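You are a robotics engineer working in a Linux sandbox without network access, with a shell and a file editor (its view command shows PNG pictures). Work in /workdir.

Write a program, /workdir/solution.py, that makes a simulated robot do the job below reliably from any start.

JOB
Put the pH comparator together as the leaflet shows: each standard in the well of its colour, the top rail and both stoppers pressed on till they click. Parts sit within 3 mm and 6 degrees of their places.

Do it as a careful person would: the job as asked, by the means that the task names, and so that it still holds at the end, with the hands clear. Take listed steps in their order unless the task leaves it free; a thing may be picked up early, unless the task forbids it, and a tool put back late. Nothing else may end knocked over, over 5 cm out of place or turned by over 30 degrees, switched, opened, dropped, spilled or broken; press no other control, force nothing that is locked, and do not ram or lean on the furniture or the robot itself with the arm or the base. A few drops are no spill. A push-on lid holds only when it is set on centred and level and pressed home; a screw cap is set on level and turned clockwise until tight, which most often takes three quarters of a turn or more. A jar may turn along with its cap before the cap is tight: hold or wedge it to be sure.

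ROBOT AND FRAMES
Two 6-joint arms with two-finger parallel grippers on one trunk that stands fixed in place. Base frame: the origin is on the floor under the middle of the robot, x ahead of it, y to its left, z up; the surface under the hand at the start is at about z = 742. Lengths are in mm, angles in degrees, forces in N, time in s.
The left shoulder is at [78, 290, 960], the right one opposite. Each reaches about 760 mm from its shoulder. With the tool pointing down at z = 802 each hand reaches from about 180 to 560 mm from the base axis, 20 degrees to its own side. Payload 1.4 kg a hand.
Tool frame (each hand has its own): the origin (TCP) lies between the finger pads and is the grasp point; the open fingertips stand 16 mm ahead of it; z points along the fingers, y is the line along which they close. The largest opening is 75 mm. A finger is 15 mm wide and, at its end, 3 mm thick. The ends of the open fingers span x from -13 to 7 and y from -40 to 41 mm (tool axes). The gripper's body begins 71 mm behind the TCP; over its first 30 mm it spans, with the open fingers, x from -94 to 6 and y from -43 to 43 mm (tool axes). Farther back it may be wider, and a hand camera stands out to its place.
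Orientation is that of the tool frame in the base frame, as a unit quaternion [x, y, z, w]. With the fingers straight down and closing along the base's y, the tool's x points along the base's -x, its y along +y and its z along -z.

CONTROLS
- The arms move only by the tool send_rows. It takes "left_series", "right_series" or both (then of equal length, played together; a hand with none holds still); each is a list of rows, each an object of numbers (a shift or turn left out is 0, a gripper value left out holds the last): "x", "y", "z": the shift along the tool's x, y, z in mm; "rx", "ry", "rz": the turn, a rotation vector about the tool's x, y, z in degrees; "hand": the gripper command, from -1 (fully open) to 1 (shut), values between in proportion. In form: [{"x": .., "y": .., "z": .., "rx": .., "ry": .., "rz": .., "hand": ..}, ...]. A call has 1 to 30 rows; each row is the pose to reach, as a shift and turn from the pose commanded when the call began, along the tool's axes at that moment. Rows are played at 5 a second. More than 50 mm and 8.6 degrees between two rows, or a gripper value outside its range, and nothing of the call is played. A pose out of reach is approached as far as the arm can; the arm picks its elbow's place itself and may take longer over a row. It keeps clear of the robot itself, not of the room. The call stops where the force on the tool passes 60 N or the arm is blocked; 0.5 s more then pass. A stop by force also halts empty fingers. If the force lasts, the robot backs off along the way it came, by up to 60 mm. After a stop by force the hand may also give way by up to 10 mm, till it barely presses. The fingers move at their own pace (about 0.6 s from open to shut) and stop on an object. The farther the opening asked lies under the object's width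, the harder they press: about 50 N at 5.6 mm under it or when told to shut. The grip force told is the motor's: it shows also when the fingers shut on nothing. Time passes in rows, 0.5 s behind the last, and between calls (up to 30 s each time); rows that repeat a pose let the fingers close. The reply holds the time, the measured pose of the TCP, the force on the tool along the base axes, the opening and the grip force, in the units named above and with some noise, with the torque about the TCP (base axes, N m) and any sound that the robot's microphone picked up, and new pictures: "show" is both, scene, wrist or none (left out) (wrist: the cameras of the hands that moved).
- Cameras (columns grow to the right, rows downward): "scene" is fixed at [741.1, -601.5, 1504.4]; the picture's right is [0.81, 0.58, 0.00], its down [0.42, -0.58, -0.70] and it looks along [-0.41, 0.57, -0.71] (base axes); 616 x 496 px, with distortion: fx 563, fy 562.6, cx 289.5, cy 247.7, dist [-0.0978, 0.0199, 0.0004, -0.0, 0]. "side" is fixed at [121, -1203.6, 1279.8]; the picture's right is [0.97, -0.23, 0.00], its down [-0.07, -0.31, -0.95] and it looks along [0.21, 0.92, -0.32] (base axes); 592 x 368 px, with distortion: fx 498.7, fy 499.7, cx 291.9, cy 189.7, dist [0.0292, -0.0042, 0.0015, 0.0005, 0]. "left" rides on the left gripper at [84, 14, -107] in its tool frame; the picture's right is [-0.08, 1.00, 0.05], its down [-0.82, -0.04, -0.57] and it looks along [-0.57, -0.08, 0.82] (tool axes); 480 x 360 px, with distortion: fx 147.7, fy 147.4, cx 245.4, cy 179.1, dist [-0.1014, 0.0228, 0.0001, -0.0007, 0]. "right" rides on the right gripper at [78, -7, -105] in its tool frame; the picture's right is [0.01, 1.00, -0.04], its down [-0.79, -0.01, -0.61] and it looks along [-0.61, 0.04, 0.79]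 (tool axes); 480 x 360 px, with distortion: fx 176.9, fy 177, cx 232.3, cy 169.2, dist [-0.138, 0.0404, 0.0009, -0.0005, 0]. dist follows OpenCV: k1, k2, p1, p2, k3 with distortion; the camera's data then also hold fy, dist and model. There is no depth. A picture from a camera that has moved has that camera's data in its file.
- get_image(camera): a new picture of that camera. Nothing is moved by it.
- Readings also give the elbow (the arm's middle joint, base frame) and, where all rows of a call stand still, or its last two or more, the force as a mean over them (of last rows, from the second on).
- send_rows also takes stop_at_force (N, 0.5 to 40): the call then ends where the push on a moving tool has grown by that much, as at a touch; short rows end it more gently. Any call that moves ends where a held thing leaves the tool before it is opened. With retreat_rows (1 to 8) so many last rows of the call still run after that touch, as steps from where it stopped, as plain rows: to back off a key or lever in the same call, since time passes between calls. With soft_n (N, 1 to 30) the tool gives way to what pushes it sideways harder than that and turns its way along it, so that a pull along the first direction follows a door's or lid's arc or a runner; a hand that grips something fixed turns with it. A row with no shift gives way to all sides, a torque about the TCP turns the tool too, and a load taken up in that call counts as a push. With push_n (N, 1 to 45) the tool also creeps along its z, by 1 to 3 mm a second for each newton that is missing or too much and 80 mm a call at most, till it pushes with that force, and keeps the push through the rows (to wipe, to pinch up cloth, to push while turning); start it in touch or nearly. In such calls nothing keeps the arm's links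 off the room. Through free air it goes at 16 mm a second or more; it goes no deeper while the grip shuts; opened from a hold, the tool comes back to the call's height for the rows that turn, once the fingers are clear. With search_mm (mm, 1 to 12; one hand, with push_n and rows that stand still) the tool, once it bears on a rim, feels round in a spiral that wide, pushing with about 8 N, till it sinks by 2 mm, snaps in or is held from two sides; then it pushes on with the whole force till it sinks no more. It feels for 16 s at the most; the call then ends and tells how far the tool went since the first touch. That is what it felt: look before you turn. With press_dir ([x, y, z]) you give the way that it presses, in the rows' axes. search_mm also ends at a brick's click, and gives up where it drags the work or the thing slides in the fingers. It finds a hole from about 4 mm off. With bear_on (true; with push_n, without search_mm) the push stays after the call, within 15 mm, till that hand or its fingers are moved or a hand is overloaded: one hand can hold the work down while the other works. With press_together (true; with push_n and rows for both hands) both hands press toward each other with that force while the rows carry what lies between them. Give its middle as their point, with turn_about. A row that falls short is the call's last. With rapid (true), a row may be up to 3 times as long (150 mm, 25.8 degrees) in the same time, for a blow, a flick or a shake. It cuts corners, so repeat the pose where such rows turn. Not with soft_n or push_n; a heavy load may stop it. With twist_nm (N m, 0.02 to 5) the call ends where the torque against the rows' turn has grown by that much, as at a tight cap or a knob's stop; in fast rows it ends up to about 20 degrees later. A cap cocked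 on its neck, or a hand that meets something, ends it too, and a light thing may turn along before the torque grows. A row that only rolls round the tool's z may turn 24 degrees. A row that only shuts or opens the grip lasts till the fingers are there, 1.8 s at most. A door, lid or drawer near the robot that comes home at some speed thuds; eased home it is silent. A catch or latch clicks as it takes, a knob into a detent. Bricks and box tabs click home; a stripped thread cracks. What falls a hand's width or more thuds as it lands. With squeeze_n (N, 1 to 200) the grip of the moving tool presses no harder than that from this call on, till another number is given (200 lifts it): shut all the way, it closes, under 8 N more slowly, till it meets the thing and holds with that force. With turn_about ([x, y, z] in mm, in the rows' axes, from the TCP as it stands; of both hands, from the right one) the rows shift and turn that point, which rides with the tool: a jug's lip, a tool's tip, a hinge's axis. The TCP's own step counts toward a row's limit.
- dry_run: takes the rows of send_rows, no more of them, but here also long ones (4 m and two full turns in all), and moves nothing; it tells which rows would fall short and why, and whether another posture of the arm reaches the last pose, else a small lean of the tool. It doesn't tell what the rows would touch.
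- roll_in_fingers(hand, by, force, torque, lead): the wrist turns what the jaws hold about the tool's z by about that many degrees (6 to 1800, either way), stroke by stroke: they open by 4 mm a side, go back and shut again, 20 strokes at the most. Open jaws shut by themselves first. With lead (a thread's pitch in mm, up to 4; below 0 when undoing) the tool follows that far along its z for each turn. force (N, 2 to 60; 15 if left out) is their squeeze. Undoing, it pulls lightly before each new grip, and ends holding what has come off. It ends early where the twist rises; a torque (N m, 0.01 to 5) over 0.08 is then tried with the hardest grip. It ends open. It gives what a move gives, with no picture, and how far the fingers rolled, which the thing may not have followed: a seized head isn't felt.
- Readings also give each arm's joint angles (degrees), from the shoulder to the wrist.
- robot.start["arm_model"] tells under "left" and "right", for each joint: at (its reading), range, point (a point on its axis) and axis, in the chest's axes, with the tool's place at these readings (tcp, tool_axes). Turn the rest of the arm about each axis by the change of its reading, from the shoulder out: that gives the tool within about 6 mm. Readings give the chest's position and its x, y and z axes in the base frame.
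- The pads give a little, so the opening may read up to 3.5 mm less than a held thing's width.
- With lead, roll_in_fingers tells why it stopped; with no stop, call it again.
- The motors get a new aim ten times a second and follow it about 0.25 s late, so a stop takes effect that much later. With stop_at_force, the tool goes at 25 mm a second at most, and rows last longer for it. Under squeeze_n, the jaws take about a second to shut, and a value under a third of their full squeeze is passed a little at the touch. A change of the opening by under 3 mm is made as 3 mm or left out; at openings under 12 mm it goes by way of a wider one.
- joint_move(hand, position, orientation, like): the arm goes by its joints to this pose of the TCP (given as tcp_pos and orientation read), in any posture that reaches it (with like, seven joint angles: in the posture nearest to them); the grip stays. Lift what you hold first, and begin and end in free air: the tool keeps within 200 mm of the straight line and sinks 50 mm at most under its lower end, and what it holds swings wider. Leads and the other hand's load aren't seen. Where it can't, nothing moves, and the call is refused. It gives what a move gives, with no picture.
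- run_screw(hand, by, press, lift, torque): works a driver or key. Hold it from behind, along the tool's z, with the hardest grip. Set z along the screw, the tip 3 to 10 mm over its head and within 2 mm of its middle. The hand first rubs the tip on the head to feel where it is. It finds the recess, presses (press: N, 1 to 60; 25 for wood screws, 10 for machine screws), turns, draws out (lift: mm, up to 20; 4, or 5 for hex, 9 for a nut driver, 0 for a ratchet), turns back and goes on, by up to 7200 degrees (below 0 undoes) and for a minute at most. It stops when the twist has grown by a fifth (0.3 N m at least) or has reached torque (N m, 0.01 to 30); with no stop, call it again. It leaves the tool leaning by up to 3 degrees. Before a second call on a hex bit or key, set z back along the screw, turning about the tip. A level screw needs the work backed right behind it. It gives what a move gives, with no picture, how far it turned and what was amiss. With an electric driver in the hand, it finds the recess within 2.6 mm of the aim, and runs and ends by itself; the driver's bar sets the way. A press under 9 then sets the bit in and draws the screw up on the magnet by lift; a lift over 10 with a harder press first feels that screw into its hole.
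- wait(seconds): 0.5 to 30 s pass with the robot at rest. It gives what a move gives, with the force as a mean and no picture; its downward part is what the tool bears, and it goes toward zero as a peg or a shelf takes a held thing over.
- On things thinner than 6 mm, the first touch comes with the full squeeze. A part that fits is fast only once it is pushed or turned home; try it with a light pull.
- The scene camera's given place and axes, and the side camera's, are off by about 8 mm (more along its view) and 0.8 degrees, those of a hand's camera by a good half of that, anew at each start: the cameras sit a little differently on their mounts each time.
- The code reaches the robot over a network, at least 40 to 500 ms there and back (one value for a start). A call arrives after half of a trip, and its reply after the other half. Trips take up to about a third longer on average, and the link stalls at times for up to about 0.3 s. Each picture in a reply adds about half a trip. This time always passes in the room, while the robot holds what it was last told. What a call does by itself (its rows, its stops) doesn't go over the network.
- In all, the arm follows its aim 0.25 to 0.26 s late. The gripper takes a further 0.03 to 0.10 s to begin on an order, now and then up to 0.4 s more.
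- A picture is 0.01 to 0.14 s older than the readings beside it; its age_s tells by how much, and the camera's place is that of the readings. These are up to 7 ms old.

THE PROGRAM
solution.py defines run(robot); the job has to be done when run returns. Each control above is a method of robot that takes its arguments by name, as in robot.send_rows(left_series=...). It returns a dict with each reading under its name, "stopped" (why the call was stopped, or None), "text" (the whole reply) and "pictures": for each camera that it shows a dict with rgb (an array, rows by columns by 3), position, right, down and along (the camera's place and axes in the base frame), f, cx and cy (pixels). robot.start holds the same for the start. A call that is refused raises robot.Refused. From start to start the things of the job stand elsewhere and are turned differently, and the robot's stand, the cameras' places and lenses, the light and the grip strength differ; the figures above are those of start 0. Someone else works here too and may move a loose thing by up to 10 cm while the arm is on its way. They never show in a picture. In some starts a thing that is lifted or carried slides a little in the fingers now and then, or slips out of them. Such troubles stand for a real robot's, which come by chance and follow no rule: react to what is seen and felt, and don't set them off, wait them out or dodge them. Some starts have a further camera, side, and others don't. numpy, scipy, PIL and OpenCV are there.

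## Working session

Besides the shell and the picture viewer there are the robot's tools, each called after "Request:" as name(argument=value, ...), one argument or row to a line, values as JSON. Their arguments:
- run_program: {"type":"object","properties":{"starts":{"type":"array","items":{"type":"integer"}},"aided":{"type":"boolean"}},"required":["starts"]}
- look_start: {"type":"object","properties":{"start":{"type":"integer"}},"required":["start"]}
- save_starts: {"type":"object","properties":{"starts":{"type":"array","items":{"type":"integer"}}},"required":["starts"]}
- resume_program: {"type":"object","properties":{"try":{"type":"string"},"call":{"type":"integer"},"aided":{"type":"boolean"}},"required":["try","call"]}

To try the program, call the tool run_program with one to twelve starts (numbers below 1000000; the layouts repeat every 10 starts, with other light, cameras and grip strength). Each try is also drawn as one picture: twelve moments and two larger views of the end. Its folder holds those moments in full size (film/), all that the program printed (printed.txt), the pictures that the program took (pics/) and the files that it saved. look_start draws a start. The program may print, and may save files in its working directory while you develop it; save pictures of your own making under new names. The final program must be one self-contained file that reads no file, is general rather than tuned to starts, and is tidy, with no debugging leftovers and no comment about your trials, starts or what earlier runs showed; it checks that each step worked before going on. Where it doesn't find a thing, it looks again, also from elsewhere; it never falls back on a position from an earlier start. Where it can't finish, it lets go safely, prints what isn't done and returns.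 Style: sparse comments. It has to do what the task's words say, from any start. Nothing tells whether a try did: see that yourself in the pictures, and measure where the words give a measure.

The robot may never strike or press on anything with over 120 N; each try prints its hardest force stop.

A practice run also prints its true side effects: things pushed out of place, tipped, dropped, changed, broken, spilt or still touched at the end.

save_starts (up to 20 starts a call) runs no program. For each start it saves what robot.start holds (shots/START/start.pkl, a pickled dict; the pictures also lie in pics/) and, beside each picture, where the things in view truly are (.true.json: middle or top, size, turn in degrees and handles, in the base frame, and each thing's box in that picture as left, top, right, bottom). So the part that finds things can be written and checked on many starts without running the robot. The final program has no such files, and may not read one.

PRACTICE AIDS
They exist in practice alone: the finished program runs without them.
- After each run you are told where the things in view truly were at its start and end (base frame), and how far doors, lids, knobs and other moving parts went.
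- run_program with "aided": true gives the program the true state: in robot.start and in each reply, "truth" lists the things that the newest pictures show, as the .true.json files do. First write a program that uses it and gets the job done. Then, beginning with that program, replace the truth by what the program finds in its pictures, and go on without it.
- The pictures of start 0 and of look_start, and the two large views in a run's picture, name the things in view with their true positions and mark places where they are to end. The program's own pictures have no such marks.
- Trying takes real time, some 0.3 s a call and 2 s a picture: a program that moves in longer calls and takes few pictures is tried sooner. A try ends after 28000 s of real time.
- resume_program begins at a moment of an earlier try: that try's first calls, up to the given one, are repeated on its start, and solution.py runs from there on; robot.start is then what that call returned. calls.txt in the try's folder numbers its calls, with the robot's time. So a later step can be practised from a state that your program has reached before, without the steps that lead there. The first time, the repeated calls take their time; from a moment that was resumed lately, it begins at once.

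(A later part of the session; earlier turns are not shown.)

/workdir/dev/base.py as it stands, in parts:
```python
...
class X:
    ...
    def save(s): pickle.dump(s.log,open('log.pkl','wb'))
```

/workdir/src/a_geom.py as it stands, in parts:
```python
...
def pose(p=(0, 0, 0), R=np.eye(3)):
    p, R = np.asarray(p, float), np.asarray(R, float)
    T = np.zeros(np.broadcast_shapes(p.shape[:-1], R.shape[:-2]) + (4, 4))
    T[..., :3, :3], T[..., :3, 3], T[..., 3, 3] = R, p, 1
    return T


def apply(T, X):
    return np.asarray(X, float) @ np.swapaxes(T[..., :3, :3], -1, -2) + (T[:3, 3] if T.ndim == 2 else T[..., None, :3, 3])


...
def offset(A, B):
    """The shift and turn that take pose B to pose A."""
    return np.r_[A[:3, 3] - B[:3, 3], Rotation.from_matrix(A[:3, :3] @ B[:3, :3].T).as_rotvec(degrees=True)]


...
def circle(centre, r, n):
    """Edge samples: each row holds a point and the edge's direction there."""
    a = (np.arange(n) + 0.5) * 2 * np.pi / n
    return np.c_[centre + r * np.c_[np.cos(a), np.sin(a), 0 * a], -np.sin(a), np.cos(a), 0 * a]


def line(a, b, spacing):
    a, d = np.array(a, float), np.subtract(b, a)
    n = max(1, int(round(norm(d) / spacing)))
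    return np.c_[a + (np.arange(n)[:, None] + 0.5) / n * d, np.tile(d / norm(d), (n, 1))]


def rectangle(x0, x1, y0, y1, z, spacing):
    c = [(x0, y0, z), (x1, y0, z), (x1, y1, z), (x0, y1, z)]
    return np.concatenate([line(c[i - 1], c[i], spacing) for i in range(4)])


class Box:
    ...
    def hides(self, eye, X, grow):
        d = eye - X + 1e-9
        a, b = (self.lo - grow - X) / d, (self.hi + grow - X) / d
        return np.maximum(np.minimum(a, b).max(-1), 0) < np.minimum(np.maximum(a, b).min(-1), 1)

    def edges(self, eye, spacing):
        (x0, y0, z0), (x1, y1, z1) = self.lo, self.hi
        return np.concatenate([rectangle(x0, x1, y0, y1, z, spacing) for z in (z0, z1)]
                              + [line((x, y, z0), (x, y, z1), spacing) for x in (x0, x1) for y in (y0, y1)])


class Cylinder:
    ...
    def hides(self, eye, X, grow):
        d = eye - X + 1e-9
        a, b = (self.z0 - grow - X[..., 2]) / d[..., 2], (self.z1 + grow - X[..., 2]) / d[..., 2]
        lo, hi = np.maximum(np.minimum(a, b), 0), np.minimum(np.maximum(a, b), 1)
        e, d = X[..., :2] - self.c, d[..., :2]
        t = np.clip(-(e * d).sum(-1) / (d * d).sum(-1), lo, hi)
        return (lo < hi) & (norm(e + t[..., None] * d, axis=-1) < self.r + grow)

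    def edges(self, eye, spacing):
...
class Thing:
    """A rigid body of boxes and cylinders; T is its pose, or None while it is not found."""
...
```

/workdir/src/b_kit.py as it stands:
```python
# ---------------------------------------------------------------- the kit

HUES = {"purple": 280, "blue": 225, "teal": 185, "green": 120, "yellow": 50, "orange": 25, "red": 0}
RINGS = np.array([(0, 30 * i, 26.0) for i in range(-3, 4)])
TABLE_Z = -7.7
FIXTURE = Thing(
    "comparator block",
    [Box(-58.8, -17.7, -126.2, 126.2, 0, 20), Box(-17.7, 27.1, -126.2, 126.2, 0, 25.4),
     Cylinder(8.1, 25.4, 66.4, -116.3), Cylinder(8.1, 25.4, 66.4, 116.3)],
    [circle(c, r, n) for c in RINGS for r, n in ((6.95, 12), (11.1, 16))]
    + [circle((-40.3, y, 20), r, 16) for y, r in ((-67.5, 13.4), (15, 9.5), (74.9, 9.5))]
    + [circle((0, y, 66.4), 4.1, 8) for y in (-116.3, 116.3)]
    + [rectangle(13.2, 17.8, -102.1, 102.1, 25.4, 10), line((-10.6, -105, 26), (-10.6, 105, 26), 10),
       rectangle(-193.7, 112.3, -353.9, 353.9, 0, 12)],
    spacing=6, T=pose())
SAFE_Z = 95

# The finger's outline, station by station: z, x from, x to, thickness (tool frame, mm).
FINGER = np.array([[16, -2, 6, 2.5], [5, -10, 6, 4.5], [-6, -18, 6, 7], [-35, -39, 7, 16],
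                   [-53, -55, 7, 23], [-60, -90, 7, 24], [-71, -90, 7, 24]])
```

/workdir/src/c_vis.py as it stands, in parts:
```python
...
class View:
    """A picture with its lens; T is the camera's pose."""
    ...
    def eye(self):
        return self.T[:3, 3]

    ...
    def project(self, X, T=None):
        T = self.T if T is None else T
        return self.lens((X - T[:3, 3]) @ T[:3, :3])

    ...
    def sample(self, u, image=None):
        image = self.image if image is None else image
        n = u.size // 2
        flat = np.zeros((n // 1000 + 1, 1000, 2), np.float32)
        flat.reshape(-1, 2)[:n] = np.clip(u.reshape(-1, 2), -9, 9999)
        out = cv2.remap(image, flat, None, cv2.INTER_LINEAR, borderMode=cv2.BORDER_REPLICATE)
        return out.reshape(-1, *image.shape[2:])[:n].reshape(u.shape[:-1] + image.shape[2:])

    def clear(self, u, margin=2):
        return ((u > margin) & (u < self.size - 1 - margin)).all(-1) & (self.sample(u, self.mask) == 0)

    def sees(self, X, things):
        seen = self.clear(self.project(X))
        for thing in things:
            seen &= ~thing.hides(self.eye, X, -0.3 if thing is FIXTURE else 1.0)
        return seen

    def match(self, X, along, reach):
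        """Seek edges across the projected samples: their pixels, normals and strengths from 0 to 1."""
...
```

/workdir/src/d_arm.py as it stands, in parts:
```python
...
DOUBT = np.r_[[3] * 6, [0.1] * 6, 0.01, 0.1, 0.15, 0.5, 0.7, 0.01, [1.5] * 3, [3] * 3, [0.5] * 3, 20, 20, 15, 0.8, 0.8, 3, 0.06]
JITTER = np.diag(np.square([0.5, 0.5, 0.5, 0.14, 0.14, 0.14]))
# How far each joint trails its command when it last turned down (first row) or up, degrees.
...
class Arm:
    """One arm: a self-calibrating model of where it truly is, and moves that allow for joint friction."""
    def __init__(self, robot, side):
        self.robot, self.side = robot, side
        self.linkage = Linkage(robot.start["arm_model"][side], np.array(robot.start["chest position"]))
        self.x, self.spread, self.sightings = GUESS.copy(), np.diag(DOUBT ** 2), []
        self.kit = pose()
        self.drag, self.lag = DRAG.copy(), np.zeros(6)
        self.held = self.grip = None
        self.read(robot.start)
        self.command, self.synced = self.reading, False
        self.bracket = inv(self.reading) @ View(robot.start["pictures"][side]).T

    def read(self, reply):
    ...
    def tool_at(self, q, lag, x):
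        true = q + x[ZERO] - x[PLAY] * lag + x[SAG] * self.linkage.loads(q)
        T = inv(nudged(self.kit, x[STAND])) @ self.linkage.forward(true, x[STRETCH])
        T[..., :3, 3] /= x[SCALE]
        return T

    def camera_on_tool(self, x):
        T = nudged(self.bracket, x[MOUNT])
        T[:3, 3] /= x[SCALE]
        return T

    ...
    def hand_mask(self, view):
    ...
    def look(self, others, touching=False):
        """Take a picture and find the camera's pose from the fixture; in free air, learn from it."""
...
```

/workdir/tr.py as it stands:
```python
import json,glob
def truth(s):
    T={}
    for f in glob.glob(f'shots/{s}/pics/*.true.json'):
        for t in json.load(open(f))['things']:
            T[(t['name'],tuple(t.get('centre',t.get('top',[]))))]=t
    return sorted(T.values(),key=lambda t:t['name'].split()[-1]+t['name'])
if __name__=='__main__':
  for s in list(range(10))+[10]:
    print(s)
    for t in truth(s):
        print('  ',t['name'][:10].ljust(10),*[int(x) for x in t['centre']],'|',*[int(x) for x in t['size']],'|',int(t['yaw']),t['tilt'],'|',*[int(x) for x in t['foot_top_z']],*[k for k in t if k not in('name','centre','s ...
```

Request:
run_program(
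  starts=[0,2,3,4,5,7,9],
)

```text
start 0: the program ran to its end; ended at 283 s after 97 calls; force stops 0; side effects: none; picture: runs/009_start0/film.png
truly, at the start (base frame, mm): green standard middle [468.0, 286.0, 780.0], turned -167.0 degrees; purple standard middle [301.0, 206.0, 780.0], turned 159.0 degrees; orange standard middle [352.0, 274.0, 780.0], turned -172.0 degrees; blue standard middle [295.0, 268.0, 780.0], turned -149.0 degrees; red standard middle [417.0, 218.0, 780.0], turned 113.0 degrees; teal standard middle [407.0, 254.0, 780.0], turned 72.0 degrees; yellow standard middle [359.0, 212.0, 780.0], turned 149.0 degrees; opal screen middle [332.0, -287.0, 779.0], turned -81.0 degrees; comparator cell middle [510.0, -260.0, 775.0], turned -117.0 degrees; comparator cell middle [464.0, -303.0, 775.0], turned -138.0 degrees; indicator bottle middle [545.0, -316.0, 778.0], turned 158.0 degrees; top rail middle [342.0, -24.0, 764.0], turned -86.0 degrees; cell stopper middle [365.0, -193.0, 760.0], turned -65.0 degrees; cell stopper middle [382.0, -99.0, 760.0], turned 8.0 degrees; brown work board middle [446.0, -28.0, 755.0], turned -84.0 degrees; comparator block middle [472.0, -25.0, 785.0], turned -84.0 degrees
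truly, at the end (base frame, mm): green standard middle [468.0, 286.0, 780.0], turned -167.0 degrees; purple standard middle [301.0, 206.0, 780.0], turned 159.0 degrees; orange standard middle [352.0, 274.0, 780.0], turned -172.0 degrees; blue standard middle [295.0, 268.0, 780.0], turned -149.0 degrees; red standard middle [417.0, 218.0, 780.0], turned 113.0 degrees; teal standard middle [407.0, 254.0, 780.0], turned 72.0 degrees; yellow standard middle [359.0, 212.0, 780.0], turned 149.0 degrees; opal screen middle [332.0, -287.0, 779.0], turned -81.0 degrees; comparator cell middle [510.0, -260.0, 775.0], turned -117.0 degrees; comparator cell middle [464.0, -303.0, 775.0], turned -138.0 degrees; indicator bottle middle [545.0, -316.0, 778.0], turned 158.0 degrees; top rail middle [342.0, -24.0, 764.0], turned -86.0 degrees; cell stopper middle [365.0, -193.0, 760.0], turned -65.0 degrees; cell stopper middle [382.0, -99.0, 760.0], turned 8.0 degrees
 cpu 5 pics 38

start 2: the program ran to its end; ended at 243 s after 92 calls; force stops 0; side effects: none; picture: runs/009_start2/film.png
truly, at the start (base frame, mm): green standard middle [553.0, 108.0, 766.0], turned 160.0 degrees; purple standard middle [452.0, 87.0, 766.0], turned 24.0 degrees; orange standard middle [503.0, 59.0, 766.0], turned -43.0 degrees; blue standard middle [510.0, 146.0, 766.0], turned -131.0 degrees; red standard middle [566.0, 144.0, 766.0], turned 142.0 degrees; teal standard middle [464.0, 126.0, 766.0], turned 79.0 degrees; yellow standard middle [608.0, 164.0, 766.0], turned -37.0 degrees; opal screen middle [436.0, -397.0, 766.0], turned 88.0 degrees; comparator cell middle [464.0, -494.0, 762.0], turned 161.0 degrees; comparator cell middle [416.0, -218.0, 762.0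], turned -73.0 degrees; indicator bottle middle [550.0, -542.0, 757.0], turned 23.0 degrees; top rail middle [453.0, -158.0, 751.0], turned 88.0 degrees; cell stopper middle [537.0, -327.0, 747.0], turned -16.0 degrees; cell stopper middle [486.0, -244.0, 747.0], turned 77.0 degrees
truly, at the end (base frame, mm): green standard middle [553.0, 108.0, 766.0], turned 160.0 degrees; purple standard middle [452.0, 87.0, 766.0], turned 24.0 degrees; orange standard middle [503.0, 59.0, 766.0], turned -43.0 degrees; blue standard middle [510.0, 146.0, 766.0], turned -131.0 degrees; red standard middle [566.0, 144.0, 766.0], turned 142.0 degrees; teal standard middle [464.0, 126.0, 766.0], turned 79.0 degrees; yellow standard middle [608.0, 164.0, 766.0], turned -37.0 degrees; opal screen middle [436.0, -397.0, 766.0], turned 88.0 degrees; comparator cell middle [464.0, -494.0, 762.0], turned 161.0 degrees; comparator cell middle [416.0, -218.0, 762.0], turned -73.0 degrees; indicator bottle middle [550.0, -542.0, 757.0], turned 23.0 degrees; top rail middle [453.0, -158.0, 751.0], turned 88.0 degrees; cell stopper middle [537.0, -327.0, 747.0], turned -16.0 degrees; cell stopper middle [486.0, -244.0, 747.0], turned 77.0 degrees
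 cpu 4 pics 38

start 3: the program ran to its end; ended at 247 s after 89 calls; force stops 0; side effects: none; picture: runs/009_start3/film.png
truly, at the start (base frame, mm): green standard middle [438.0, 276.0, 782.0], turned 120.0 degrees; purple standard middle [562.0, 246.0, 782.0], turned -86.0 degrees; orange standard middle [558.0, 306.0, 782.0], turned -140.0 degrees; blue standard middle [604.0, 336.0, 782.0], turned 45.0 degrees; red standard middle [486.0, 323.0, 782.0], turned -20.0 degrees; teal standard middle [496.0, 266.0, 782.0], turned -31.0 degrees; yellow standard middle [451.0, 239.0, 782.0], turned 77.0 degrees; opal screen middle [490.0, -255.0, 781.0], turned 107.0 degrees; comparator cell middle [543.0, -324.0, 777.0], turned 74.0 degrees; comparator cell middle [440.0, -342.0, 770.0], turned 47.0 degrees; indicator bottle middle [630.0, -398.0, 773.0], turned 150.0 degrees; top rail middle [501.0, 215.0, 760.0], turned 6.0 degrees; cell stopper middle [526.0, -164.0, 762.0], turned 165.0 degrees; cell stopper middle [425.0, -122.0, 755.0], turned -49.0 degrees
truly, at the end (base frame, mm): green standard middle [438.0, 276.0, 782.0], turned 120.0 degrees; purple standard middle [562.0, 246.0, 782.0], turned -86.0 degrees; orange standard middle [558.0, 306.0, 782.0], turned -140.0 degrees; blue standard middle [604.0, 336.0, 782.0], turned 45.0 degrees; red standard middle [486.0, 323.0, 782.0], turned -20.0 degrees; teal standard middle [496.0, 266.0, 782.0], turned -31.0 degrees; yellow standard middle [451.0, 239.0, 782.0], turned 77.0 degrees; opal screen middle [490.0, -255.0, 781.0], turned 107.0 degrees; comparator cell middle [543.0, -324.0, 777.0], turned 74.0 degrees; comparator cell middle [440.0, -342.0, 770.0],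 turned 47.0 degrees; indicator bottle middle [630.0, -398.0, 773.0], turned 150.0 degrees; top rail middle [501.0, 215.0, 760.0], turned 6.0 degrees; cell stopper middle [526.0, -164.0, 762.0], turned 165.0 degrees; cell stopper middle [425.0, -122.0, 755.0], turned -49.0 degrees
 cpu 4 pics 37

start 4: the program ran to its end; ended at 251 s after 93 calls; force stops 0; side effects: none; picture: runs/009_start4/film.png
truly, at the start (base frame, mm): green standard middle [379.0, 254.0, 768.0], turned 15.0 degrees; purple standard middle [419.0, 327.0, 768.0], turned -93.0 degrees; orange standard middle [323.0, 240.0, 768.0], turned 67.0 degrees; blue standard middle [364.0, 314.0, 768.0], turned 87.0 degrees; red standard middle [251.0, 262.0, 768.0], turned 76.0 degrees; teal standard middle [268.0, 226.0, 768.0], turned 75.0 degrees; yellow standard middle [308.0, 300.0, 768.0], turned 163.0 degrees; opal screen middle [403.0, -250.0, 767.0], turned 100.0 degrees; comparator cell middle [369.0, -128.0, 763.0], turned 130.0 degrees; comparator cell middle [532.0, -214.0, 763.0], turned 61.0 degrees; indicator bottle middle [591.0, -258.0, 766.0], turned -95.0 degrees; top rail middle [308.0, 72.0, 751.0], turned -68.0 degrees; cell stopper middle [408.0, -385.0, 740.0], turned -42.0 degrees; cell stopper middle [308.0, -151.0, 740.0], turned -133.0 degrees; brown work board middle [442.0, 20.0, 743.0], turned -76.0 degrees; comparator block middle [466.0, 26.0, 772.0], turned -76.0 degrees
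truly, at the end (base frame, mm): green standard middle [379.0, 254.0, 768.0], turned 15.0 degrees; purple standard middle [419.0, 327.0, 768.0], turned -93.0 degrees; orange standard middle [323.0, 240.0, 768.0], turned 67.0 degrees; blue standard middle [364.0, 314.0, 768.0], turned 87.0 degrees; red standard middle [251.0, 262.0, 768.0], turned 76.0 degrees; teal standard middle [268.0, 226.0, 768.0], turned 75.0 degrees; yellow standard middle [308.0, 300.0, 768.0], turned 163.0 degrees; opal screen middle [403.0, -250.0, 767.0], turned 100.0 degrees; comparator cell middle [369.0, -128.0, 763.0], turned 130.0 degrees; comparator cell middle [532.0, -214.0, 763.0], turned 61.0 degrees; indicator bottle middle [591.0, -258.0, 766.0], turned -95.0 degrees; top rail middle [308.0, 72.0, 751.0], turned -68.0 degrees; cell stopper middle [408.0, -385.0, 740.0], turned -42.0 degrees; cell stopper middle [308.0, -151.0, 740.0], turned -133.0 degrees
 cpu 4 pics 38

start 5: the program ran to its end; ended at 270 s after 93 calls; force stops 0; side effects: none; picture: runs/009_start5/film.png
truly, at the start (base frame, mm): green standard middle [335.0, 217.0, 783.0], turned 12.0 degrees; purple standard middle [400.0, 162.0, 783.0], turned -66.0 degrees; orange standard middle [457.0, 169.0, 783.0], turned -68.0 degrees; blue standard middle [463.0, 211.0, 783.0], turned -41.0 degrees; red standard middle [401.0, 203.0, 783.0], turned -50.0 degrees; teal standard middle [342.0, 155.0, 783.0], turned -113.0 degrees; yellow standard middle [507.0, 238.0, 783.0], turned 179.0 degrees; opal screen middle [404.0, -339.0, 782.0], turned 97.0 degrees; comparator cell middle [352.0, -188.0, 778.0], turned -4.0 degrees; comparator cell middle [509.0, -337.0, 778.0],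 turned 38.0 degrees; indicator bottle middle [513.0, -471.0, 773.0], turned -177.0 degrees; top rail middle [398.0, -69.0, 766.0], turned 97.0 degrees; cell stopper middle [430.0, -306.0, 762.0], turned -54.0 degrees; cell stopper middle [536.0, -245.0, 762.0], turned 114.0 degrees; brown work board middle [492.0, -74.0, 758.0], turned -83.0 degrees; comparator block middle [517.0, -71.0, 787.0], turned -83.0 degrees
truly, at the end (base frame, mm): green standard middle [335.0, 217.0, 783.0], turned 12.0 degrees; purple standard middle [400.0, 162.0, 783.0], turned -66.0 degrees; orange standard middle [457.0, 169.0, 783.0], turned -68.0 degrees; blue standard middle [463.0, 211.0, 783.0], turned -41.0 degrees; red standard middle [401.0, 203.0, 783.0], turned -50.0 degrees; teal standard middle [342.0, 155.0, 783.0], turned -113.0 degrees; yellow standard middle [507.0, 238.0, 783.0], turned 179.0 degrees; opal screen middle [404.0, -339.0, 782.0], turned 97.0 degrees; comparator cell middle [352.0, -188.0, 778.0], turned -4.0 degrees; comparator cell middle [509.0, -337.0, 778.0], turned 38.0 degrees; indicator bottle middle [513.0, -471.0, 773.0], turned -177.0 degrees; top rail middle [398.0, -69.0, 766.0], turned 97.0 degrees; cell stopper middle [430.0, -306.0, 762.0], turned -54.0 degrees; cell stopper middle [536.0, -245.0, 762.0], turned 114.0 degrees
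 cpu 5 pics 38

start 7: the program ran to its end; ended at 243 s after 93 calls; force stops 0; side effects: none; picture: runs/009_start7/film.png
truly, at the start (base frame, mm): green standard middle [472.0, 45.0, 768.0], turned 61.0 degrees; purple standard middle [528.0, 38.0, 768.0], turned 63.0 degrees; orange standard middle [472.0, 135.0, 768.0], turned -129.0 degrees; blue standard middle [396.0, 71.0, 768.0], turned 177.0 degrees; red standard middle [423.0, 113.0, 768.0], turned 40.0 degrees; teal standard middle [592.0, 92.0, 768.0], turned 168.0 degrees; yellow standard middle [533.0, 127.0, 768.0], turned 70.0 degrees; opal screen middle [355.0, -434.0, 767.0], turned 83.0 degrees; comparator cell middle [376.0, -578.0, 756.0], turned 18.0 degrees; comparator cell middle [423.0, -366.0, 764.0], turned -118.0 degrees; indicator bottle middle [483.0, -545.0, 766.0], turned -101.0 degrees; top rail middle [416.0, -106.0, 752.0], turned -83.0 degrees; cell stopper middle [324.0, -269.0, 741.0], turned 39.0 degrees; cell stopper middle [308.0, -523.0, 748.0], turned -28.0 degrees; comparator block middle [528.0, -205.0, 773.0], turned -97.0 degrees; brown work board middle [503.0, -202.0, 744.0], turned -97.0 degrees
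truly, at the end (base frame, mm): green standard middle [472.0, 45.0, 768.0], turned 61.0 degrees; purple standard middle [528.0, 38.0, 768.0], turned 63.0 degrees; orange standard middle [472.0, 135.0, 768.0], turned -129.0 degrees; blue standard middle [396.0, 71.0, 768.0], turned 177.0 degrees; red standard middle [423.0, 113.0, 768.0], turned 40.0 degrees; teal standard middle [592.0, 92.0, 768.0], turned 168.0 degrees; yellow standard middle [533.0, 127.0, 768.0], turned 70.0 degrees; opal screen middle [355.0, -434.0, 767.0], turned 83.0 degrees; comparator cell middle [376.0, -578.0, 756.0], turned 18.0 degrees; comparator cell middle [423.0, -366.0, 764.0], turned -118.0 degrees; indicator bottle middle [483.0, -545.0, 766.0], turned -101.0 degrees; top rail middle [416.0, -106.0, 752.0], turned -83.0 degrees; cell stopper middle [324.0, -269.0, 741.0], turned 39.0 degrees; cell stopper middle [308.0, -523.0, 748.0], turned -28.0 degrees; comparator block middle [528.0, -205.0, 773.0], turned -97.0 degrees; brown work board middle [503.0, -202.0, 744.0], turned -97.0 degrees
 cpu 4 pics 37

start 9: the program ran to its end; ended at 241 s after 91 calls; force stops 0; side effects: none; picture: runs/009_start9/film.png
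truly, at the start (base frame, mm): green standard middle [478.0, 34.0, 772.0], turned -117.0 degrees; purple standard middle [596.0, 16.0, 772.0], turned -5.0 degrees; orange standard middle [537.0, 25.0, 772.0], turned -94.0 degrees; blue standard middle [462.0, 88.0, 772.0], turned 154.0 degrees; red standard middle [603.0, 107.0, 772.0], turned 154.0 degrees; teal standard middle [665.0, 70.0, 772.0], turned -161.0 degrees; yellow standard middle [547.0, 89.0, 772.0], turned 173.0 degrees; opal screen middle [397.0, -474.0, 771.0], turned 81.0 degrees; comparator cell middle [465.0, -402.0, 767.0], turned -130.0 degrees; comparator cell middle [384.0, -369.0, 767.0], turned -36.0 degrees; indicator bottle middle [458.0, -519.0, 770.0], turned -126.0 degrees; top rail middle [447.0, -191.0, 755.0], turned 76.0 degrees; cell stopper middle [392.0, -250.0, 751.0], turned -67.0 degrees; cell stopper middle [438.0, -483.0, 751.0], turned -135.0 degrees; brown work board middle [561.0, -236.0, 746.0], turned -99.0 degrees; comparator block middle [586.0, -240.0, 777.0], turned -99.0 degrees
truly, at the end (base frame, mm): green standard middle [478.0, 34.0, 772.0], turned -117.0 degrees; purple standard middle [596.0, 16.0, 772.0], turned -5.0 degrees; orange standard middle [537.0, 25.0, 772.0], turned -94.0 degrees; blue standard middle [462.0, 88.0, 772.0], turned 154.0 degrees; red standard middle [603.0, 107.0, 772.0], turned 154.0 degrees; teal standard middle [665.0, 70.0, 772.0], turned -161.0 degrees; yellow standard middle [547.0, 89.0, 772.0], turned 173.0 degrees; opal screen middle [397.0, -474.0, 771.0], turned 81.0 degrees; comparator cell middle [465.0, -402.0, 767.0], turned -130.0 degrees; comparator cell middle [384.0, -369.0, 767.0], turned -36.0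 degrees; indicator bottle middle [458.0, -519.0, 770.0], turned -126.0 degrees; top rail middle [447.0, -191.0, 755.0], turned 76.0 degrees; cell stopper middle [392.0, -250.0, 751.0], turned -67.0 degrees; cell stopper middle [438.0, -483.0, 751.0], turned -135.0 degrees
 cpu 4 pics 37
```

```bash
cd /workdir && cat > lib.py <<'E'
import glob,pickle,sys,json
for f in sorted(glob.glob('/workdir/src/[a-w]_*.py')): exec(compile(open(f).read(),f,'exec'))
from PIL import Image
from tr import truth
np.set_printoptions(suppress=True,precision=2,linewidth=200)
SURVEYS={s:f'runs/009_start{s}' for s in (0,2,3,4,5,7,9)}; SURVEYS.update({1:'runs/008_start1',6:'runs/007_start6',8:'runs/007_start8'})
class FakeRobot:
    def __init__(s,start): s.start=start
def load(run):
    L=pickle.load(open(run+'/log.pkl','rb'))
    arms={s:Arm(FakeRobot(L['log'][0][2]),s) for s in('left','right')}
    views=[]
    for d in L['views']:
        v=View(L['log'][d['i']][2]['pictures'][d['side']]); a=arms[d['side']]
        a.x,a.gap,a.kit,a.bracket=d['x'],d['gap'],d['kit'],d['bracket']
        v.mask=a.hand_mask(v); v.__dict__.update(d); views.append(v)
    return L,views,arms
def draw(v,things,S=3,box=None,others=(),gamma=1,col=(0,255,0)):
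    im=(255*(v.image/255)**gamma).astype(np.uint8)
    if box is None: box=(0,0,*v.size)
    l,t,r,b=map(int,box)
    M=np.array([[S,0,(0.5-l)*S-0.5],[0,S,(0.5-t)*S-0.5]],float)
    im=cv2.warpAffine(im,M,(int((r-l)*S),int((b-t)*S)),flags=cv2.INTER_CUBIC)
    for th in things:
        X=apply(th.T,th.edges(v.eye)[:,:3]); X=X[v.sees(X,others)]
        for u in v.project(X): cv2.circle(im,tuple(((u@M[:,:2].T+M[:,2])*16).round().astype(int).tolist()),12,col,-1,cv2.LINE_AA,4)
    return im
def around(v,X,half):
    u=v.project(np.array(X,float)).round(); h=np.broadcast_to(half,2); return (*(u-h),*(u+h))
def sheet(ims,cols,out='v/a.png',labels=None):
    h=max(i.shape[0] for i in ims); w=max(i.shape[1] for i in ims)
    M=np.zeros((h*((len(ims)+cols-1)//cols),w*cols,3),np.uint8)
    for k,i in enumerate(ims):
        i=np.ascontiguousarray(np.clip(i,0,255).astype(np.uint8))
        if i.ndim==2: i=np.dstack([i]*3)
        if labels: cv2.putText(i,str(labels[k]),(2,11),0,0.4,(0,0,0),3); cv2.putText(i,str(labels[k]),(2,11),0,0.4,(255,255,0),1)
        M[k//cols*h:k//cols*h+i.shape[0],k%cols*w:k%cols*w+i.shape[1]]=i
    Image.fromarray(M).save(out)
E
cat > t.py <<'E'
from lib import *
import warnings; warnings.simplefilter('ignore')
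ims=[]
for s in (0,1,2,3,5,7):
    L,views,arms=load(SURVEYS[s])
    gx,gy=np.arange(140,-270,-1.2),np.arange(420,-480,-1.2)
    X=np.stack(np.broadcast_arrays(gx[:,None],gy,12.),-1)
    A=[];W=[]
    for v in views:
        u=v.project(X); d=v.eye-X; w=v.clear(u)*(d[...,2]/norm(d,axis=-1))**12/norm(d,axis=-1)**2
        A.append(v.sample(u));W.append(w)
    A=np.array(A);W=np.array(W)**2
    ims.append((A*W[...,None]).sum(0)/W.sum(0)[...,None])
sheet(ims,2)
E
python3 t.py
```

```text
(no output)
```

View /workdir/v/a.png

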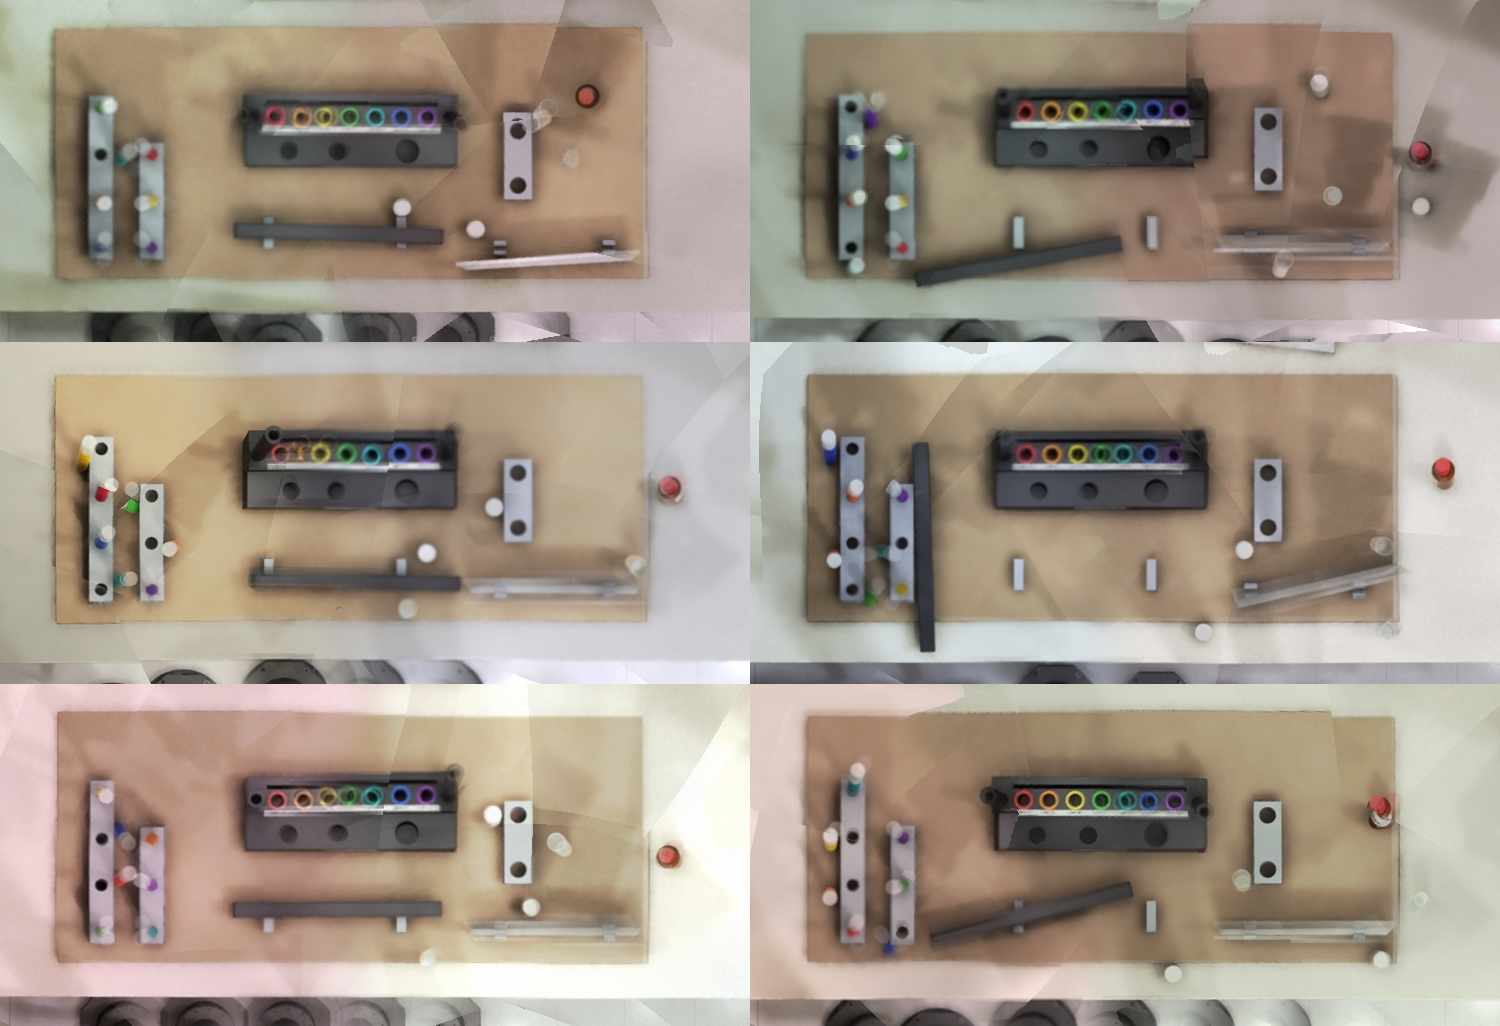

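```bash
cd /workdir && cat >> lib.py <<'E'
def all_edges(th,eye):
    e=apply(inv(th.T),eye); E=np.concatenate([s.edges(e,th.spacing) for s in th.solids]+th.marks)
    return np.c_[apply(th.T,E[:,:3]),E[:,3:]@th.T[:3,:3].T]
def fit_shape(make,p,views,others=(),reaches=(4,3,2,2),prior=3,maxd=400):
    p=np.array(p,float);p0=p.copy()
    for reach in reaches:
        H=np.eye(len(p))/np.square(prior); b=H@(p0-p); th=make(p); ths=[make(p+1e-4*e) for e in np.eye(len(p))]
        for v in views:
            E=all_edges(th,v.eye); ok=v.sees(E[:,:3],others)&~th.hides(v.eye,E[:,:3],-0.25)&(norm(E[:,:3]-v.eye,axis=1)<maxd)
            if ok.sum()<5: continue
            u,n,w=v.match(E[ok,:3],E[ok,3:],reach)
            r=((v.project(E[ok,:3])-u)*n).sum(1); w=w/(1+(r/(0.22*reach))**2)
            try: A=np.array([(((v.project(all_edges(t,v.eye)[ok,:3])-u)*n).sum(1)-r)/1e-4 for t in ths]).T
            except IndexError: continue
            H+=A.T@(A*w[:,None])/.36; b-=A.T@(w*r)/.36
        p=p+np.linalg.solve(H,b)
    return p,np.sqrt(np.diag(inv(H)))
E
cat > t.py <<'E'
from lib import *
def rack(n):
    return lambda p: Thing('r',[Box(p[0],p[1],p[2],p[3],0,p[4])],[circle((p[5]+k*p[6],p[7],p[4]),p[8],12) for k in range(n)],6,pose())
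box=lambda p: Thing('r',[Box(p[0],p[1],p[2],p[3],0,p[4])],[],3,pose())
clip=lambda p: Thing('r',[Box(p[0],p[5],p[2],p[3],0,p[4]),Box(p[6],p[1],p[2],p[3],0,p[4])],[],3,pose())
board=lambda p: Thing('r',[Box(p[0],p[1],p[2],p[3],p[4],p[5])],[],10,pose())
S=[(rack(4),[-171,25,284,313,14,-157,56,298.8,7.5]),(rack(3),[-171,-31,224,253,14,-157,56,238.8,7.5]),(rack(2),[-100,0,-218,-185,14,-82,66,-201,10]),
(box,[-158,-121,93,103,10]),(box,[-158,-121,-66,-56,10]),(clip,[-165,-148,-187,-173,17,-159,-154]),(clip,[-165,-148,-318,-304,17,-159,-154]),(board,[-193.7,112.3,-353.9,353.9,-7.7,0])]
V={s:load(SURVEYS[s])[1] for s in (0,1,2,3,4,7)}
for mk,p in S:
    P=np.array([fit_shape(mk,p,V[s],[FIXTURE],maxd=330)[0] for s in V]); print(np.median(P,0),P.std(0))
E
time python3 t.py
```

```text
[-170.55   24.95  284.74  313.12   14.03 -156.79   56.08  299.06    7.19] [0.62 0.64 0.4  0.68 1.12 0.25 0.28 0.55 0.23]
[-170.82  -30.84  224.08  252.54   14.36 -156.94   56.09  238.26    7.29] [0.25 0.16 0.18 0.41 0.55 0.26 0.22 0.31 0.16]
[-100.    0. -218. -185.   14.  -82.   66. -201.   10.] [0. 0. 0. 0. 0. 0. 0. 0. 0.]
[-156.96 -120.05   92.71  103.73   11.54] [0.58 0.12 0.1  0.18 0.11]
[-156.88 -119.87  -66.61  -55.47   11.47] [0.1  0.13 0.28 0.14 0.35]
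[-165.53 -147.89 -187.24 -172.57   16.31 -159.4  -154.44] [0.39 0.14 0.4  0.31 0.43 0.27 0.21]
[-164.73 -147.92 -317.21 -303.     16.6  -158.86 -153.91] [0.4  0.77 0.31 0.2  0.53 0.54 0.5 ]
[-193.98  112.92 -354.07  354.23   -3.56   -0.5 ] [0.1  0.14 0.09 0.13 2.67 0.19]
real	0m11.112s
user	0m11.106s
sys	0m0.204s
```

```bash
cd /workdir && cat >> lib.py <<'E'
def replay(run,others=()):
    L=pickle.load(open(run+'/log.pkl','rb')); R=FakeRobot(L['log'][0][2])
    arms={s:Arm(R,s) for s in('left','right')}; views=[]
    for d in L['views']:
        a=arms[d['side']]; a.q,a.lag,a.gap,a.kit=d['q'],d['lag'],d['gap'],d['kit']
        R.get_image=lambda camera: L['log'][d['i']][2]
        before=a.tool; v=a.look(others); v.before=before; v.side=d['side']; v.q=a.q; v.lag=a.lag; views.append(v)
    return L,views,arms
E
cat > t.py <<'E'
from lib import *
def rack(n):
    return lambda p: Thing('r',[Box(p[0],p[1],p[2],p[3],0,p[4])],[circle((p[5]+k*p[6],p[7],p[4]),p[8],12) for k in range(n)],6,pose())
V={s:load(SURVEYS[s])[1] for s in (0,1,2,3,4,7)}
P=np.array([fit_shape(rack(2),[-100.1,0,-218.2,-185,14,-82,66,-201,10],V[s],[FIXTURE],maxd=330)[0] for s in V]); print(np.median(P,0),P.std(0))
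E
python3 t.py
```

```text
[ -98.69   -0.47 -217.6  -184.42   12.85  -82.11   65.24 -201.02    9.63] [0.38 0.2  0.17 0.13 0.22 0.36 0.19 0.15 0.23]
```

```bash
cd /workdir && cat > t.py <<'E'
from lib import *
import lib
names='bx0 bx1 bx2 by z1 z2 pr pz py rin rout rz wx wy0 wr0 wy1 wr1 wy2 ph sx0 sx1 sy lx X0 X1 Y r1x0 r1x1 r1y rw rz_ r2x1 r2y hx0 hp hr cx0 cx1 cy cw cz ch0 ch1 chr ux0 ux1 uy0 uy1 uw uz kx kw kg ky0 ky1 kl kz'.split()
p0=[-58.8,-17.7,27.1,126.2,20,25.4,8.1,66.4,116.3,6.95,11.1,26,-40.3,-67.5,13.4,15,9.5,74.9,4.1,13.2,17.8,102.1,-10.6,-193.9,112.7,354.1,-170.8,25,298.9,14.2,14.2,-30.9,238.3,-156.9,56.05,7.25,-98.7,-.5,-201,16.6,12.85,-82.1,-16.9,9.6,-156.9,-120,98.2,-61,5.55,11.5,-156.6,8.6,2.45,-179.9,-310.1,7.2,16.4]
def mk(p):
    g=type('g',(),dict(zip(names,p)))
    return Thing('comparator block',[Box(g.bx0,g.bx1,-g.by,g.by,0,g.z1),Box(g.bx1,g.bx2,-g.by,g.by,0,g.z2),Cylinder(g.pr,g.z2,g.pz,-g.py),Cylinder(g.pr,g.z2,g.pz,g.py),
      Box(g.r1x0,g.r1x1,g.r1y-g.rw,g.r1y+g.rw,0,g.rz_),Box(g.r1x0,g.r2x1,g.r2y-g.rw,g.r2y+g.rw,0,g.rz_),Box(g.cx0,g.cx1,g.cy-g.cw,g.cy+g.cw,0,g.cz)]
      +[Box(g.ux0,g.ux1,y-g.uw,y+g.uw,0,g.uz) for y in(g.uy0,g.uy1)]+[Box(g.kx-g.kw,g.kx+g.kw,y-g.kl,y+g.kl,0,g.kz) for y in(g.ky0,g.ky1)],
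      [circle((0,30*i,g.rz),r,n) for i in range(-3,4) for r,n in((g.rin,12),(g.rout,16))]+[circle((g.wx,y,g.z1),r,16) for y,r in((g.wy0,g.wr0),(g.wy1,g.wr1),(g.wy2,g.wr1))]
      +[circle((0,y,g.pz),g.ph,8) for y in(-g.py,g.py)]+[rectangle(g.sx0,g.sx1,-g.sy,g.sy,g.z2,10),line((g.lx,-105,g.rz),(g.lx,105,g.rz),10),rectangle(g.X0,g.X1,-g.Y,g.Y,0,11.7)]
      +[circle((g.hx0+k*g.hp,y,g.rz_),g.hr,10) for y,n in((g.r1y,4),(g.r2y,3)) for k in range(n)]+[circle((x,g.cy,g.cz),g.chr,12) for x in(g.ch0,g.ch1)],6.1,pose())
p=np.array(p0)
from multiprocessing import Pool
def one(a):
    s,p=a
    lib.FIXTURE=mk(p)
    L,V,arms=replay(SURVEYS[s])
    e=np.array([offset(v.tool,arms[v.side].tool_at(v.q,v.lag,arms[v.side].x)) for v in V if v.support])
    return fit_shape(mk,p,[v for v in V if v.support>.4],[],reaches=(2,),maxd=330)[0],np.sqrt((e**2).mean(0)),sum(v.support==0 for v in V),[a.x for a in arms.values()]
for it in range(4):
    with Pool(2) as pool: o=pool.map(one,[(s,p) for s in range(10)])
    P=np.array([a[0] for a in o]); p=p+1.5*(np.median(P,0)-p); print(np.mean([a[1] for a in o],0),[a[2] for a in o])
print(' '.join(f'{n}={a:.2f}({b:.1f})' for n,a,b in zip(names,p,P.std(0))))
X=np.array([x for a in o for x in a[3]]); print(X.mean(0)); print(X.std(0))
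E
export OMP_NUM_THREADS=1; time python3 t.py
```

```text
[1.18 1.3  1.22 0.13 0.14 0.11] [np.int64(2), np.int64(2), np.int64(1), np.int64(0), np.int64(0), np.int64(1), np.int64(7), np.int64(1), np.int64(0), np.int64(1)]
[1.14 1.31 1.23 0.13 0.14 0.12] [np.int64(1), np.int64(2), np.int64(1), np.int64(0), np.int64(0), np.int64(1), np.int64(3), np.int64(1), np.int64(0), np.int64(1)]
[1.14 1.32 1.24 0.13 0.14 0.12] [np.int64(1), np.int64(2), np.int64(1), np.int64(0), np.int64(0), np.int64(1), np.int64(3), np.int64(1), np.int64(0), np.int64(1)]
[1.25 1.33 1.29 0.13 0.14 0.12] [np.int64(1), np.int64(11), np.int64(1), np.int64(0), np.int64(0), np.int64(1), np.int64(3), np.int64(1), np.int64(0), np.int64(1)]
bx0=-58.84(0.0) bx1=-17.59(0.0) bx2=27.11(0.0) by=126.12(0.0) z1=19.93(0.0) z2=25.55(0.0) pr=8.08(0.0) pz=66.39(0.0) py=116.06(0.0) rin=7.02(0.1) rout=11.10(0.1) rz=26.07(0.0) wx=-40.30(0.0) wy0=-67.42(0.0) wr0=13.43(0.1) wy1=14.91(0.0) wr1=9.62(0.0) wy2=74.81(0.0) ph=4.13(0.1) sx0=13.17(0.0) sx1=17.67(0.1) sy=101.85(0.1) lx=-10.64(0.1) X0=-194.07(0.1) X1=113.09(0.1) Y=354.29(0.1) r1x0=-171.14(0.0) r1x1=25.12(0.2) r1y=298.96(0.0) rw=14.19(0.0) rz_=14.45(0.0) r2x1=-30.80(0.0) r2y=238.33(0.0) hx0=-157.16(0.0) hp=56.11(0.0) hr=7.39(0.1) cx0=-98.74(0.1) cx1=-0.29(0.4) cy=-201.09(0.1) cw=16.61(0.1) cz=12.72(0.2) ch0=-82.26(0.3) ch1=-16.84(0.3) chr=9.70(0.1) ux0=-156.93(0.1) ux1=-119.94(0.0) uy0=98.16(0.0) uy1=-60.90(0.0) uw=5.57(0.0) uz=11.43(0.1) kx=-156.77(0.0) kw=8.71(0.0) kg=2.45(0.0) ky0=-179.71(0.1) ky1=-310.42(0.1) kl=7.16(0.1) kz=15.86(0.2)
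[-0.31 -0.22  0.31  0.73 -0.35 -0.4   0.17  0.1   0.04  0.03  0.09  0.07  0.    0.08 -0.04  0.5   0.86  0.    0.1   0.16 -0.63 -0.63 -0.47 -0.51 -0.08 -0.22  0.04 -6.68 -2.17 -4.46 -0.03  1.1   0.44
  1.02]
[0.78 0.77 0.36 1.48 1.83 2.17 0.03 0.03 0.07 0.04 0.03 0.03 0.   0.04 0.1  0.19 0.22 0.   0.46 0.42 0.66 4.42 3.11 3.56 0.3  0.25 0.19 9.6  6.35 7.72 0.16 0.37 0.65 0.02]
real	3m39.575s
user	6m4.031s
sys	0m0.613s
```

```bash
cd /workdir && python3 - <<'E'
s=open('src/b_kit.py').read()
old=s[s.index("FIXTURE = Thing("):s.index("SAFE_Z")]
new='''BOARD = Box(-194.1, 113.1, -354.3, 354.3, TABLE_Z, 0)
# The block with its posts, and the racks, cell holder, rail rests and screen clips on the board.
FIXTURE = Thing(
    "comparator block",
    [Box(-58.8, -17.6, -126.1, 126.1, 0, 20), Box(-17.6, 27.1, -126.1, 126.1, 0, 25.5),
     Cylinder(8.1, 25.5, 66.4, -116.1), Cylinder(8.1, 25.5, 66.4, 116.1),
     Box(-171.1, 25.1, 284.8, 313.2, 0, 14.4), Box(-171.1, -30.8, 224.1, 252.5, 0, 14.4),
     Box(-98.7, -0.3, -217.7, -184.5, 0, 12.7)]
    + [Box(-156.9, -119.9, y - 5.6, y + 5.6, 0, 11.4) for y in (98.2, -60.9)]
    + [Box(-165.5, -148.1, y - 7.2, y + 7.2, 0, 16) for y in (-179.7, -310.4)],
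    [circle(c, r, n) for c in RINGS for r, n in ((7.0, 12), (11.1, 16))]
    + [circle((-40.3, y, 20), r, 16) for y, r in ((-67.4, 13.4), (14.9, 9.6), (74.8, 9.6))]
    + [circle((0, y, 66.4), 4.1, 8) for y in (-116.1, 116.1)]
    + [circle((56.1 * k - 157.2, y, 14.4), 7.4, 10) for y, n in ((299, 4), (238.3, 3)) for k in range(n)]
    + [circle((x, -201.1, 12.7), 9.7, 12) for x in (-82.3, -16.8)]
    + [rectangle(13.2, 17.7, -101.9, 101.9, 25.5, 10), line((-10.6, -105, 26), (-10.6, 105, 26), 10),
       rectangle(-194.1, 113.1, -354.3, 354.3, 0, 14)],
    spacing=7, T=pose())
'''
open('src/b_kit.py','w').write(s.replace(old,new))
s=open('src/d_arm.py').read()
old=s[s.index("GUESS ="):s.index("JITTER =")]
new='''GUESS = np.r_[[0] * 6, 0.17, 0.1, 0.05, 0.05, 0.1, 0.08, 0, 0.08, 0, 0.5, 0.85, 0, [0] * 13, 1.0, 0, 1.02]
DOUBT = np.r_[2, 2, 2, 3, 3, 3, [0.06] * 6, 0.01, 0.07, 0.12, 0.3, 0.4, 0.01, [1.2] * 3, [4] * 3, [0.5] * 3,
              20, 20, 15, 0.5, 0.6, 3, 0.05]
'''
open('src/d_arm.py','w').write(s.replace(old,new))
E
cat > t.py <<'E'
from lib import *
from multiprocessing import Pool
def one(s):
    L,V,arms=replay(SURVEYS[s])
    return s,' '.join(f'{v.side[0]}{int(v.support*100)}' for v in V),np.array([offset(v.T,arms[v.side].tool_at(v.q,v.lag,arms[v.side].x)@arms[v.side].camera_on_tool(arms[v.side].x)) for v in V if v.support]).std(0)
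with Pool(2) as pool:
    for o in pool.map(one,range(10)): print(*o)
E
export OMP_NUM_THREADS=1; time python3 t.py
```

```text
0 l55 l53 l58 l51 l60 l57 l62 l52 l55 l55 l56 l52 l50 l49 l53 l47 l51 l52 r69 r62 r71 r66 r67 r60 r68 r67 r68 r66 r67 r59 r65 r0 r57 r69 r66 r65 r44 r31 [0.37 0.31 0.32 0.09 0.1  0.08]
1 l56 l49 l56 l51 l48 l53 l57 l58 l51 l58 l46 l49 l49 l54 l54 l49 l45 r63 r65 r40 r68 r58 r62 r0 r29 r59 r65 r36 r0 r48 r0 r66 r48 r46 r55 r58 r25 r44 [0.34 0.44 0.37 0.1  0.09 0.09]
2 l73 l69 l26 l71 l42 l0 l35 l69 l0 l30 l57 l0 l0 l0 l0 l0 l29 l27 r64 r50 r54 r56 r50 r56 r52 r58 r65 r61 r49 r50 r60 r67 r55 r50 r47 r53 r37 r44 [0.39 0.41 0.41 0.1  0.08 0.1 ]
3 l70 l63 l61 l73 l68 l67 l72 l64 l67 l62 l73 l59 l69 l64 l64 l67 l59 r70 r65 r75 r74 r72 r70 r60 r65 r70 r64 r71 r51 r64 r72 r73 r59 r61 r63 r30 r64 [0.27 0.26 0.29 0.06 0.08 0.06]
4 l70 l64 l70 l67 l66 l72 l71 l66 l67 l72 l67 l70 l56 l59 l68 l65 l60 l66 r70 r61 r67 r67 r69 r58 r63 r68 r71 r68 r63 r61 r65 r60 r67 r67 r63 r56 r44 r54 [0.28 0.23 0.29 0.06 0.07 0.06]
5 l67 l0 l63 l72 l76 l66 l70 l66 l62 l67 l67 l68 l60 l68 l60 l65 l62 l61 r68 r65 r69 r68 r71 r63 r66 r66 r72 r70 r64 r60 r69 r75 r54 r49 r61 r61 r44 r60 [0.23 0.22 0.41 0.08 0.09 0.06]
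6 l67 l64 l65 l68 l73 l62 l68 l67 l67 l67 l67 l64 l70 l64 l59 l67 l65 r70 r64 r50 r71 r73 r64 r63 r72 r35 r69 r67 r60 r67 r66 r39 r67 r67 r58 r50 r50 [0.37 0.31 0.37 0.08 0.1  0.07]
7 l62 l61 l66 l57 l60 l51 l57 l34 l59 l54 l46 l36 l64 l56 l30 l61 l59 r71 r68 r66 r71 r71 r68 r73 r69 r71 r72 r68 r69 r69 r70 r59 r66 r69 r47 r43 r50 [0.39 0.54 0.4  0.08 0.11 0.11]
8 l69 l59 l63 l67 l63 l73 l66 l72 l68 l70 l64 l60 l61 l63 l61 l63 l61 r62 r71 r72 r69 r63 r71 r70 r72 r65 r71 r72 r59 r65 r69 r63 r65 r63 r65 r59 r47 [0.27 0.3  0.32 0.09 0.08 0.09]
9 l61 l62 l60 l65 l64 l63 l67 l61 l55 l54 l54 l58 l58 l60 l61 l57 l55 r67 r68 r72 r66 r69 r71 r74 r70 r68 r62 r68 r70 r62 r65 r58 r71 r68 r0 r53 r54 [0.28 0.4  0.37 0.06 0.08 0.08]
real	0m26.701s
user	0m43.864s
sys	0m0.367s
```

```bash
cd /workdir && cat > t.py <<'E'
from lib import *
ims=[];lab=[]
for s,ks in((2,(2,5,11)),(1,(23,28)),(5,(1,))):
    L,V,arms=replay(SURVEYS[s])
    for k in ks: ims.append(draw(V[k],[FIXTURE],1)); lab.append((s,k,round(float(V[k].support),2)))
sheet(ims,3,labels=lab)
E
python3 t.py
```

```text
(no output)
```

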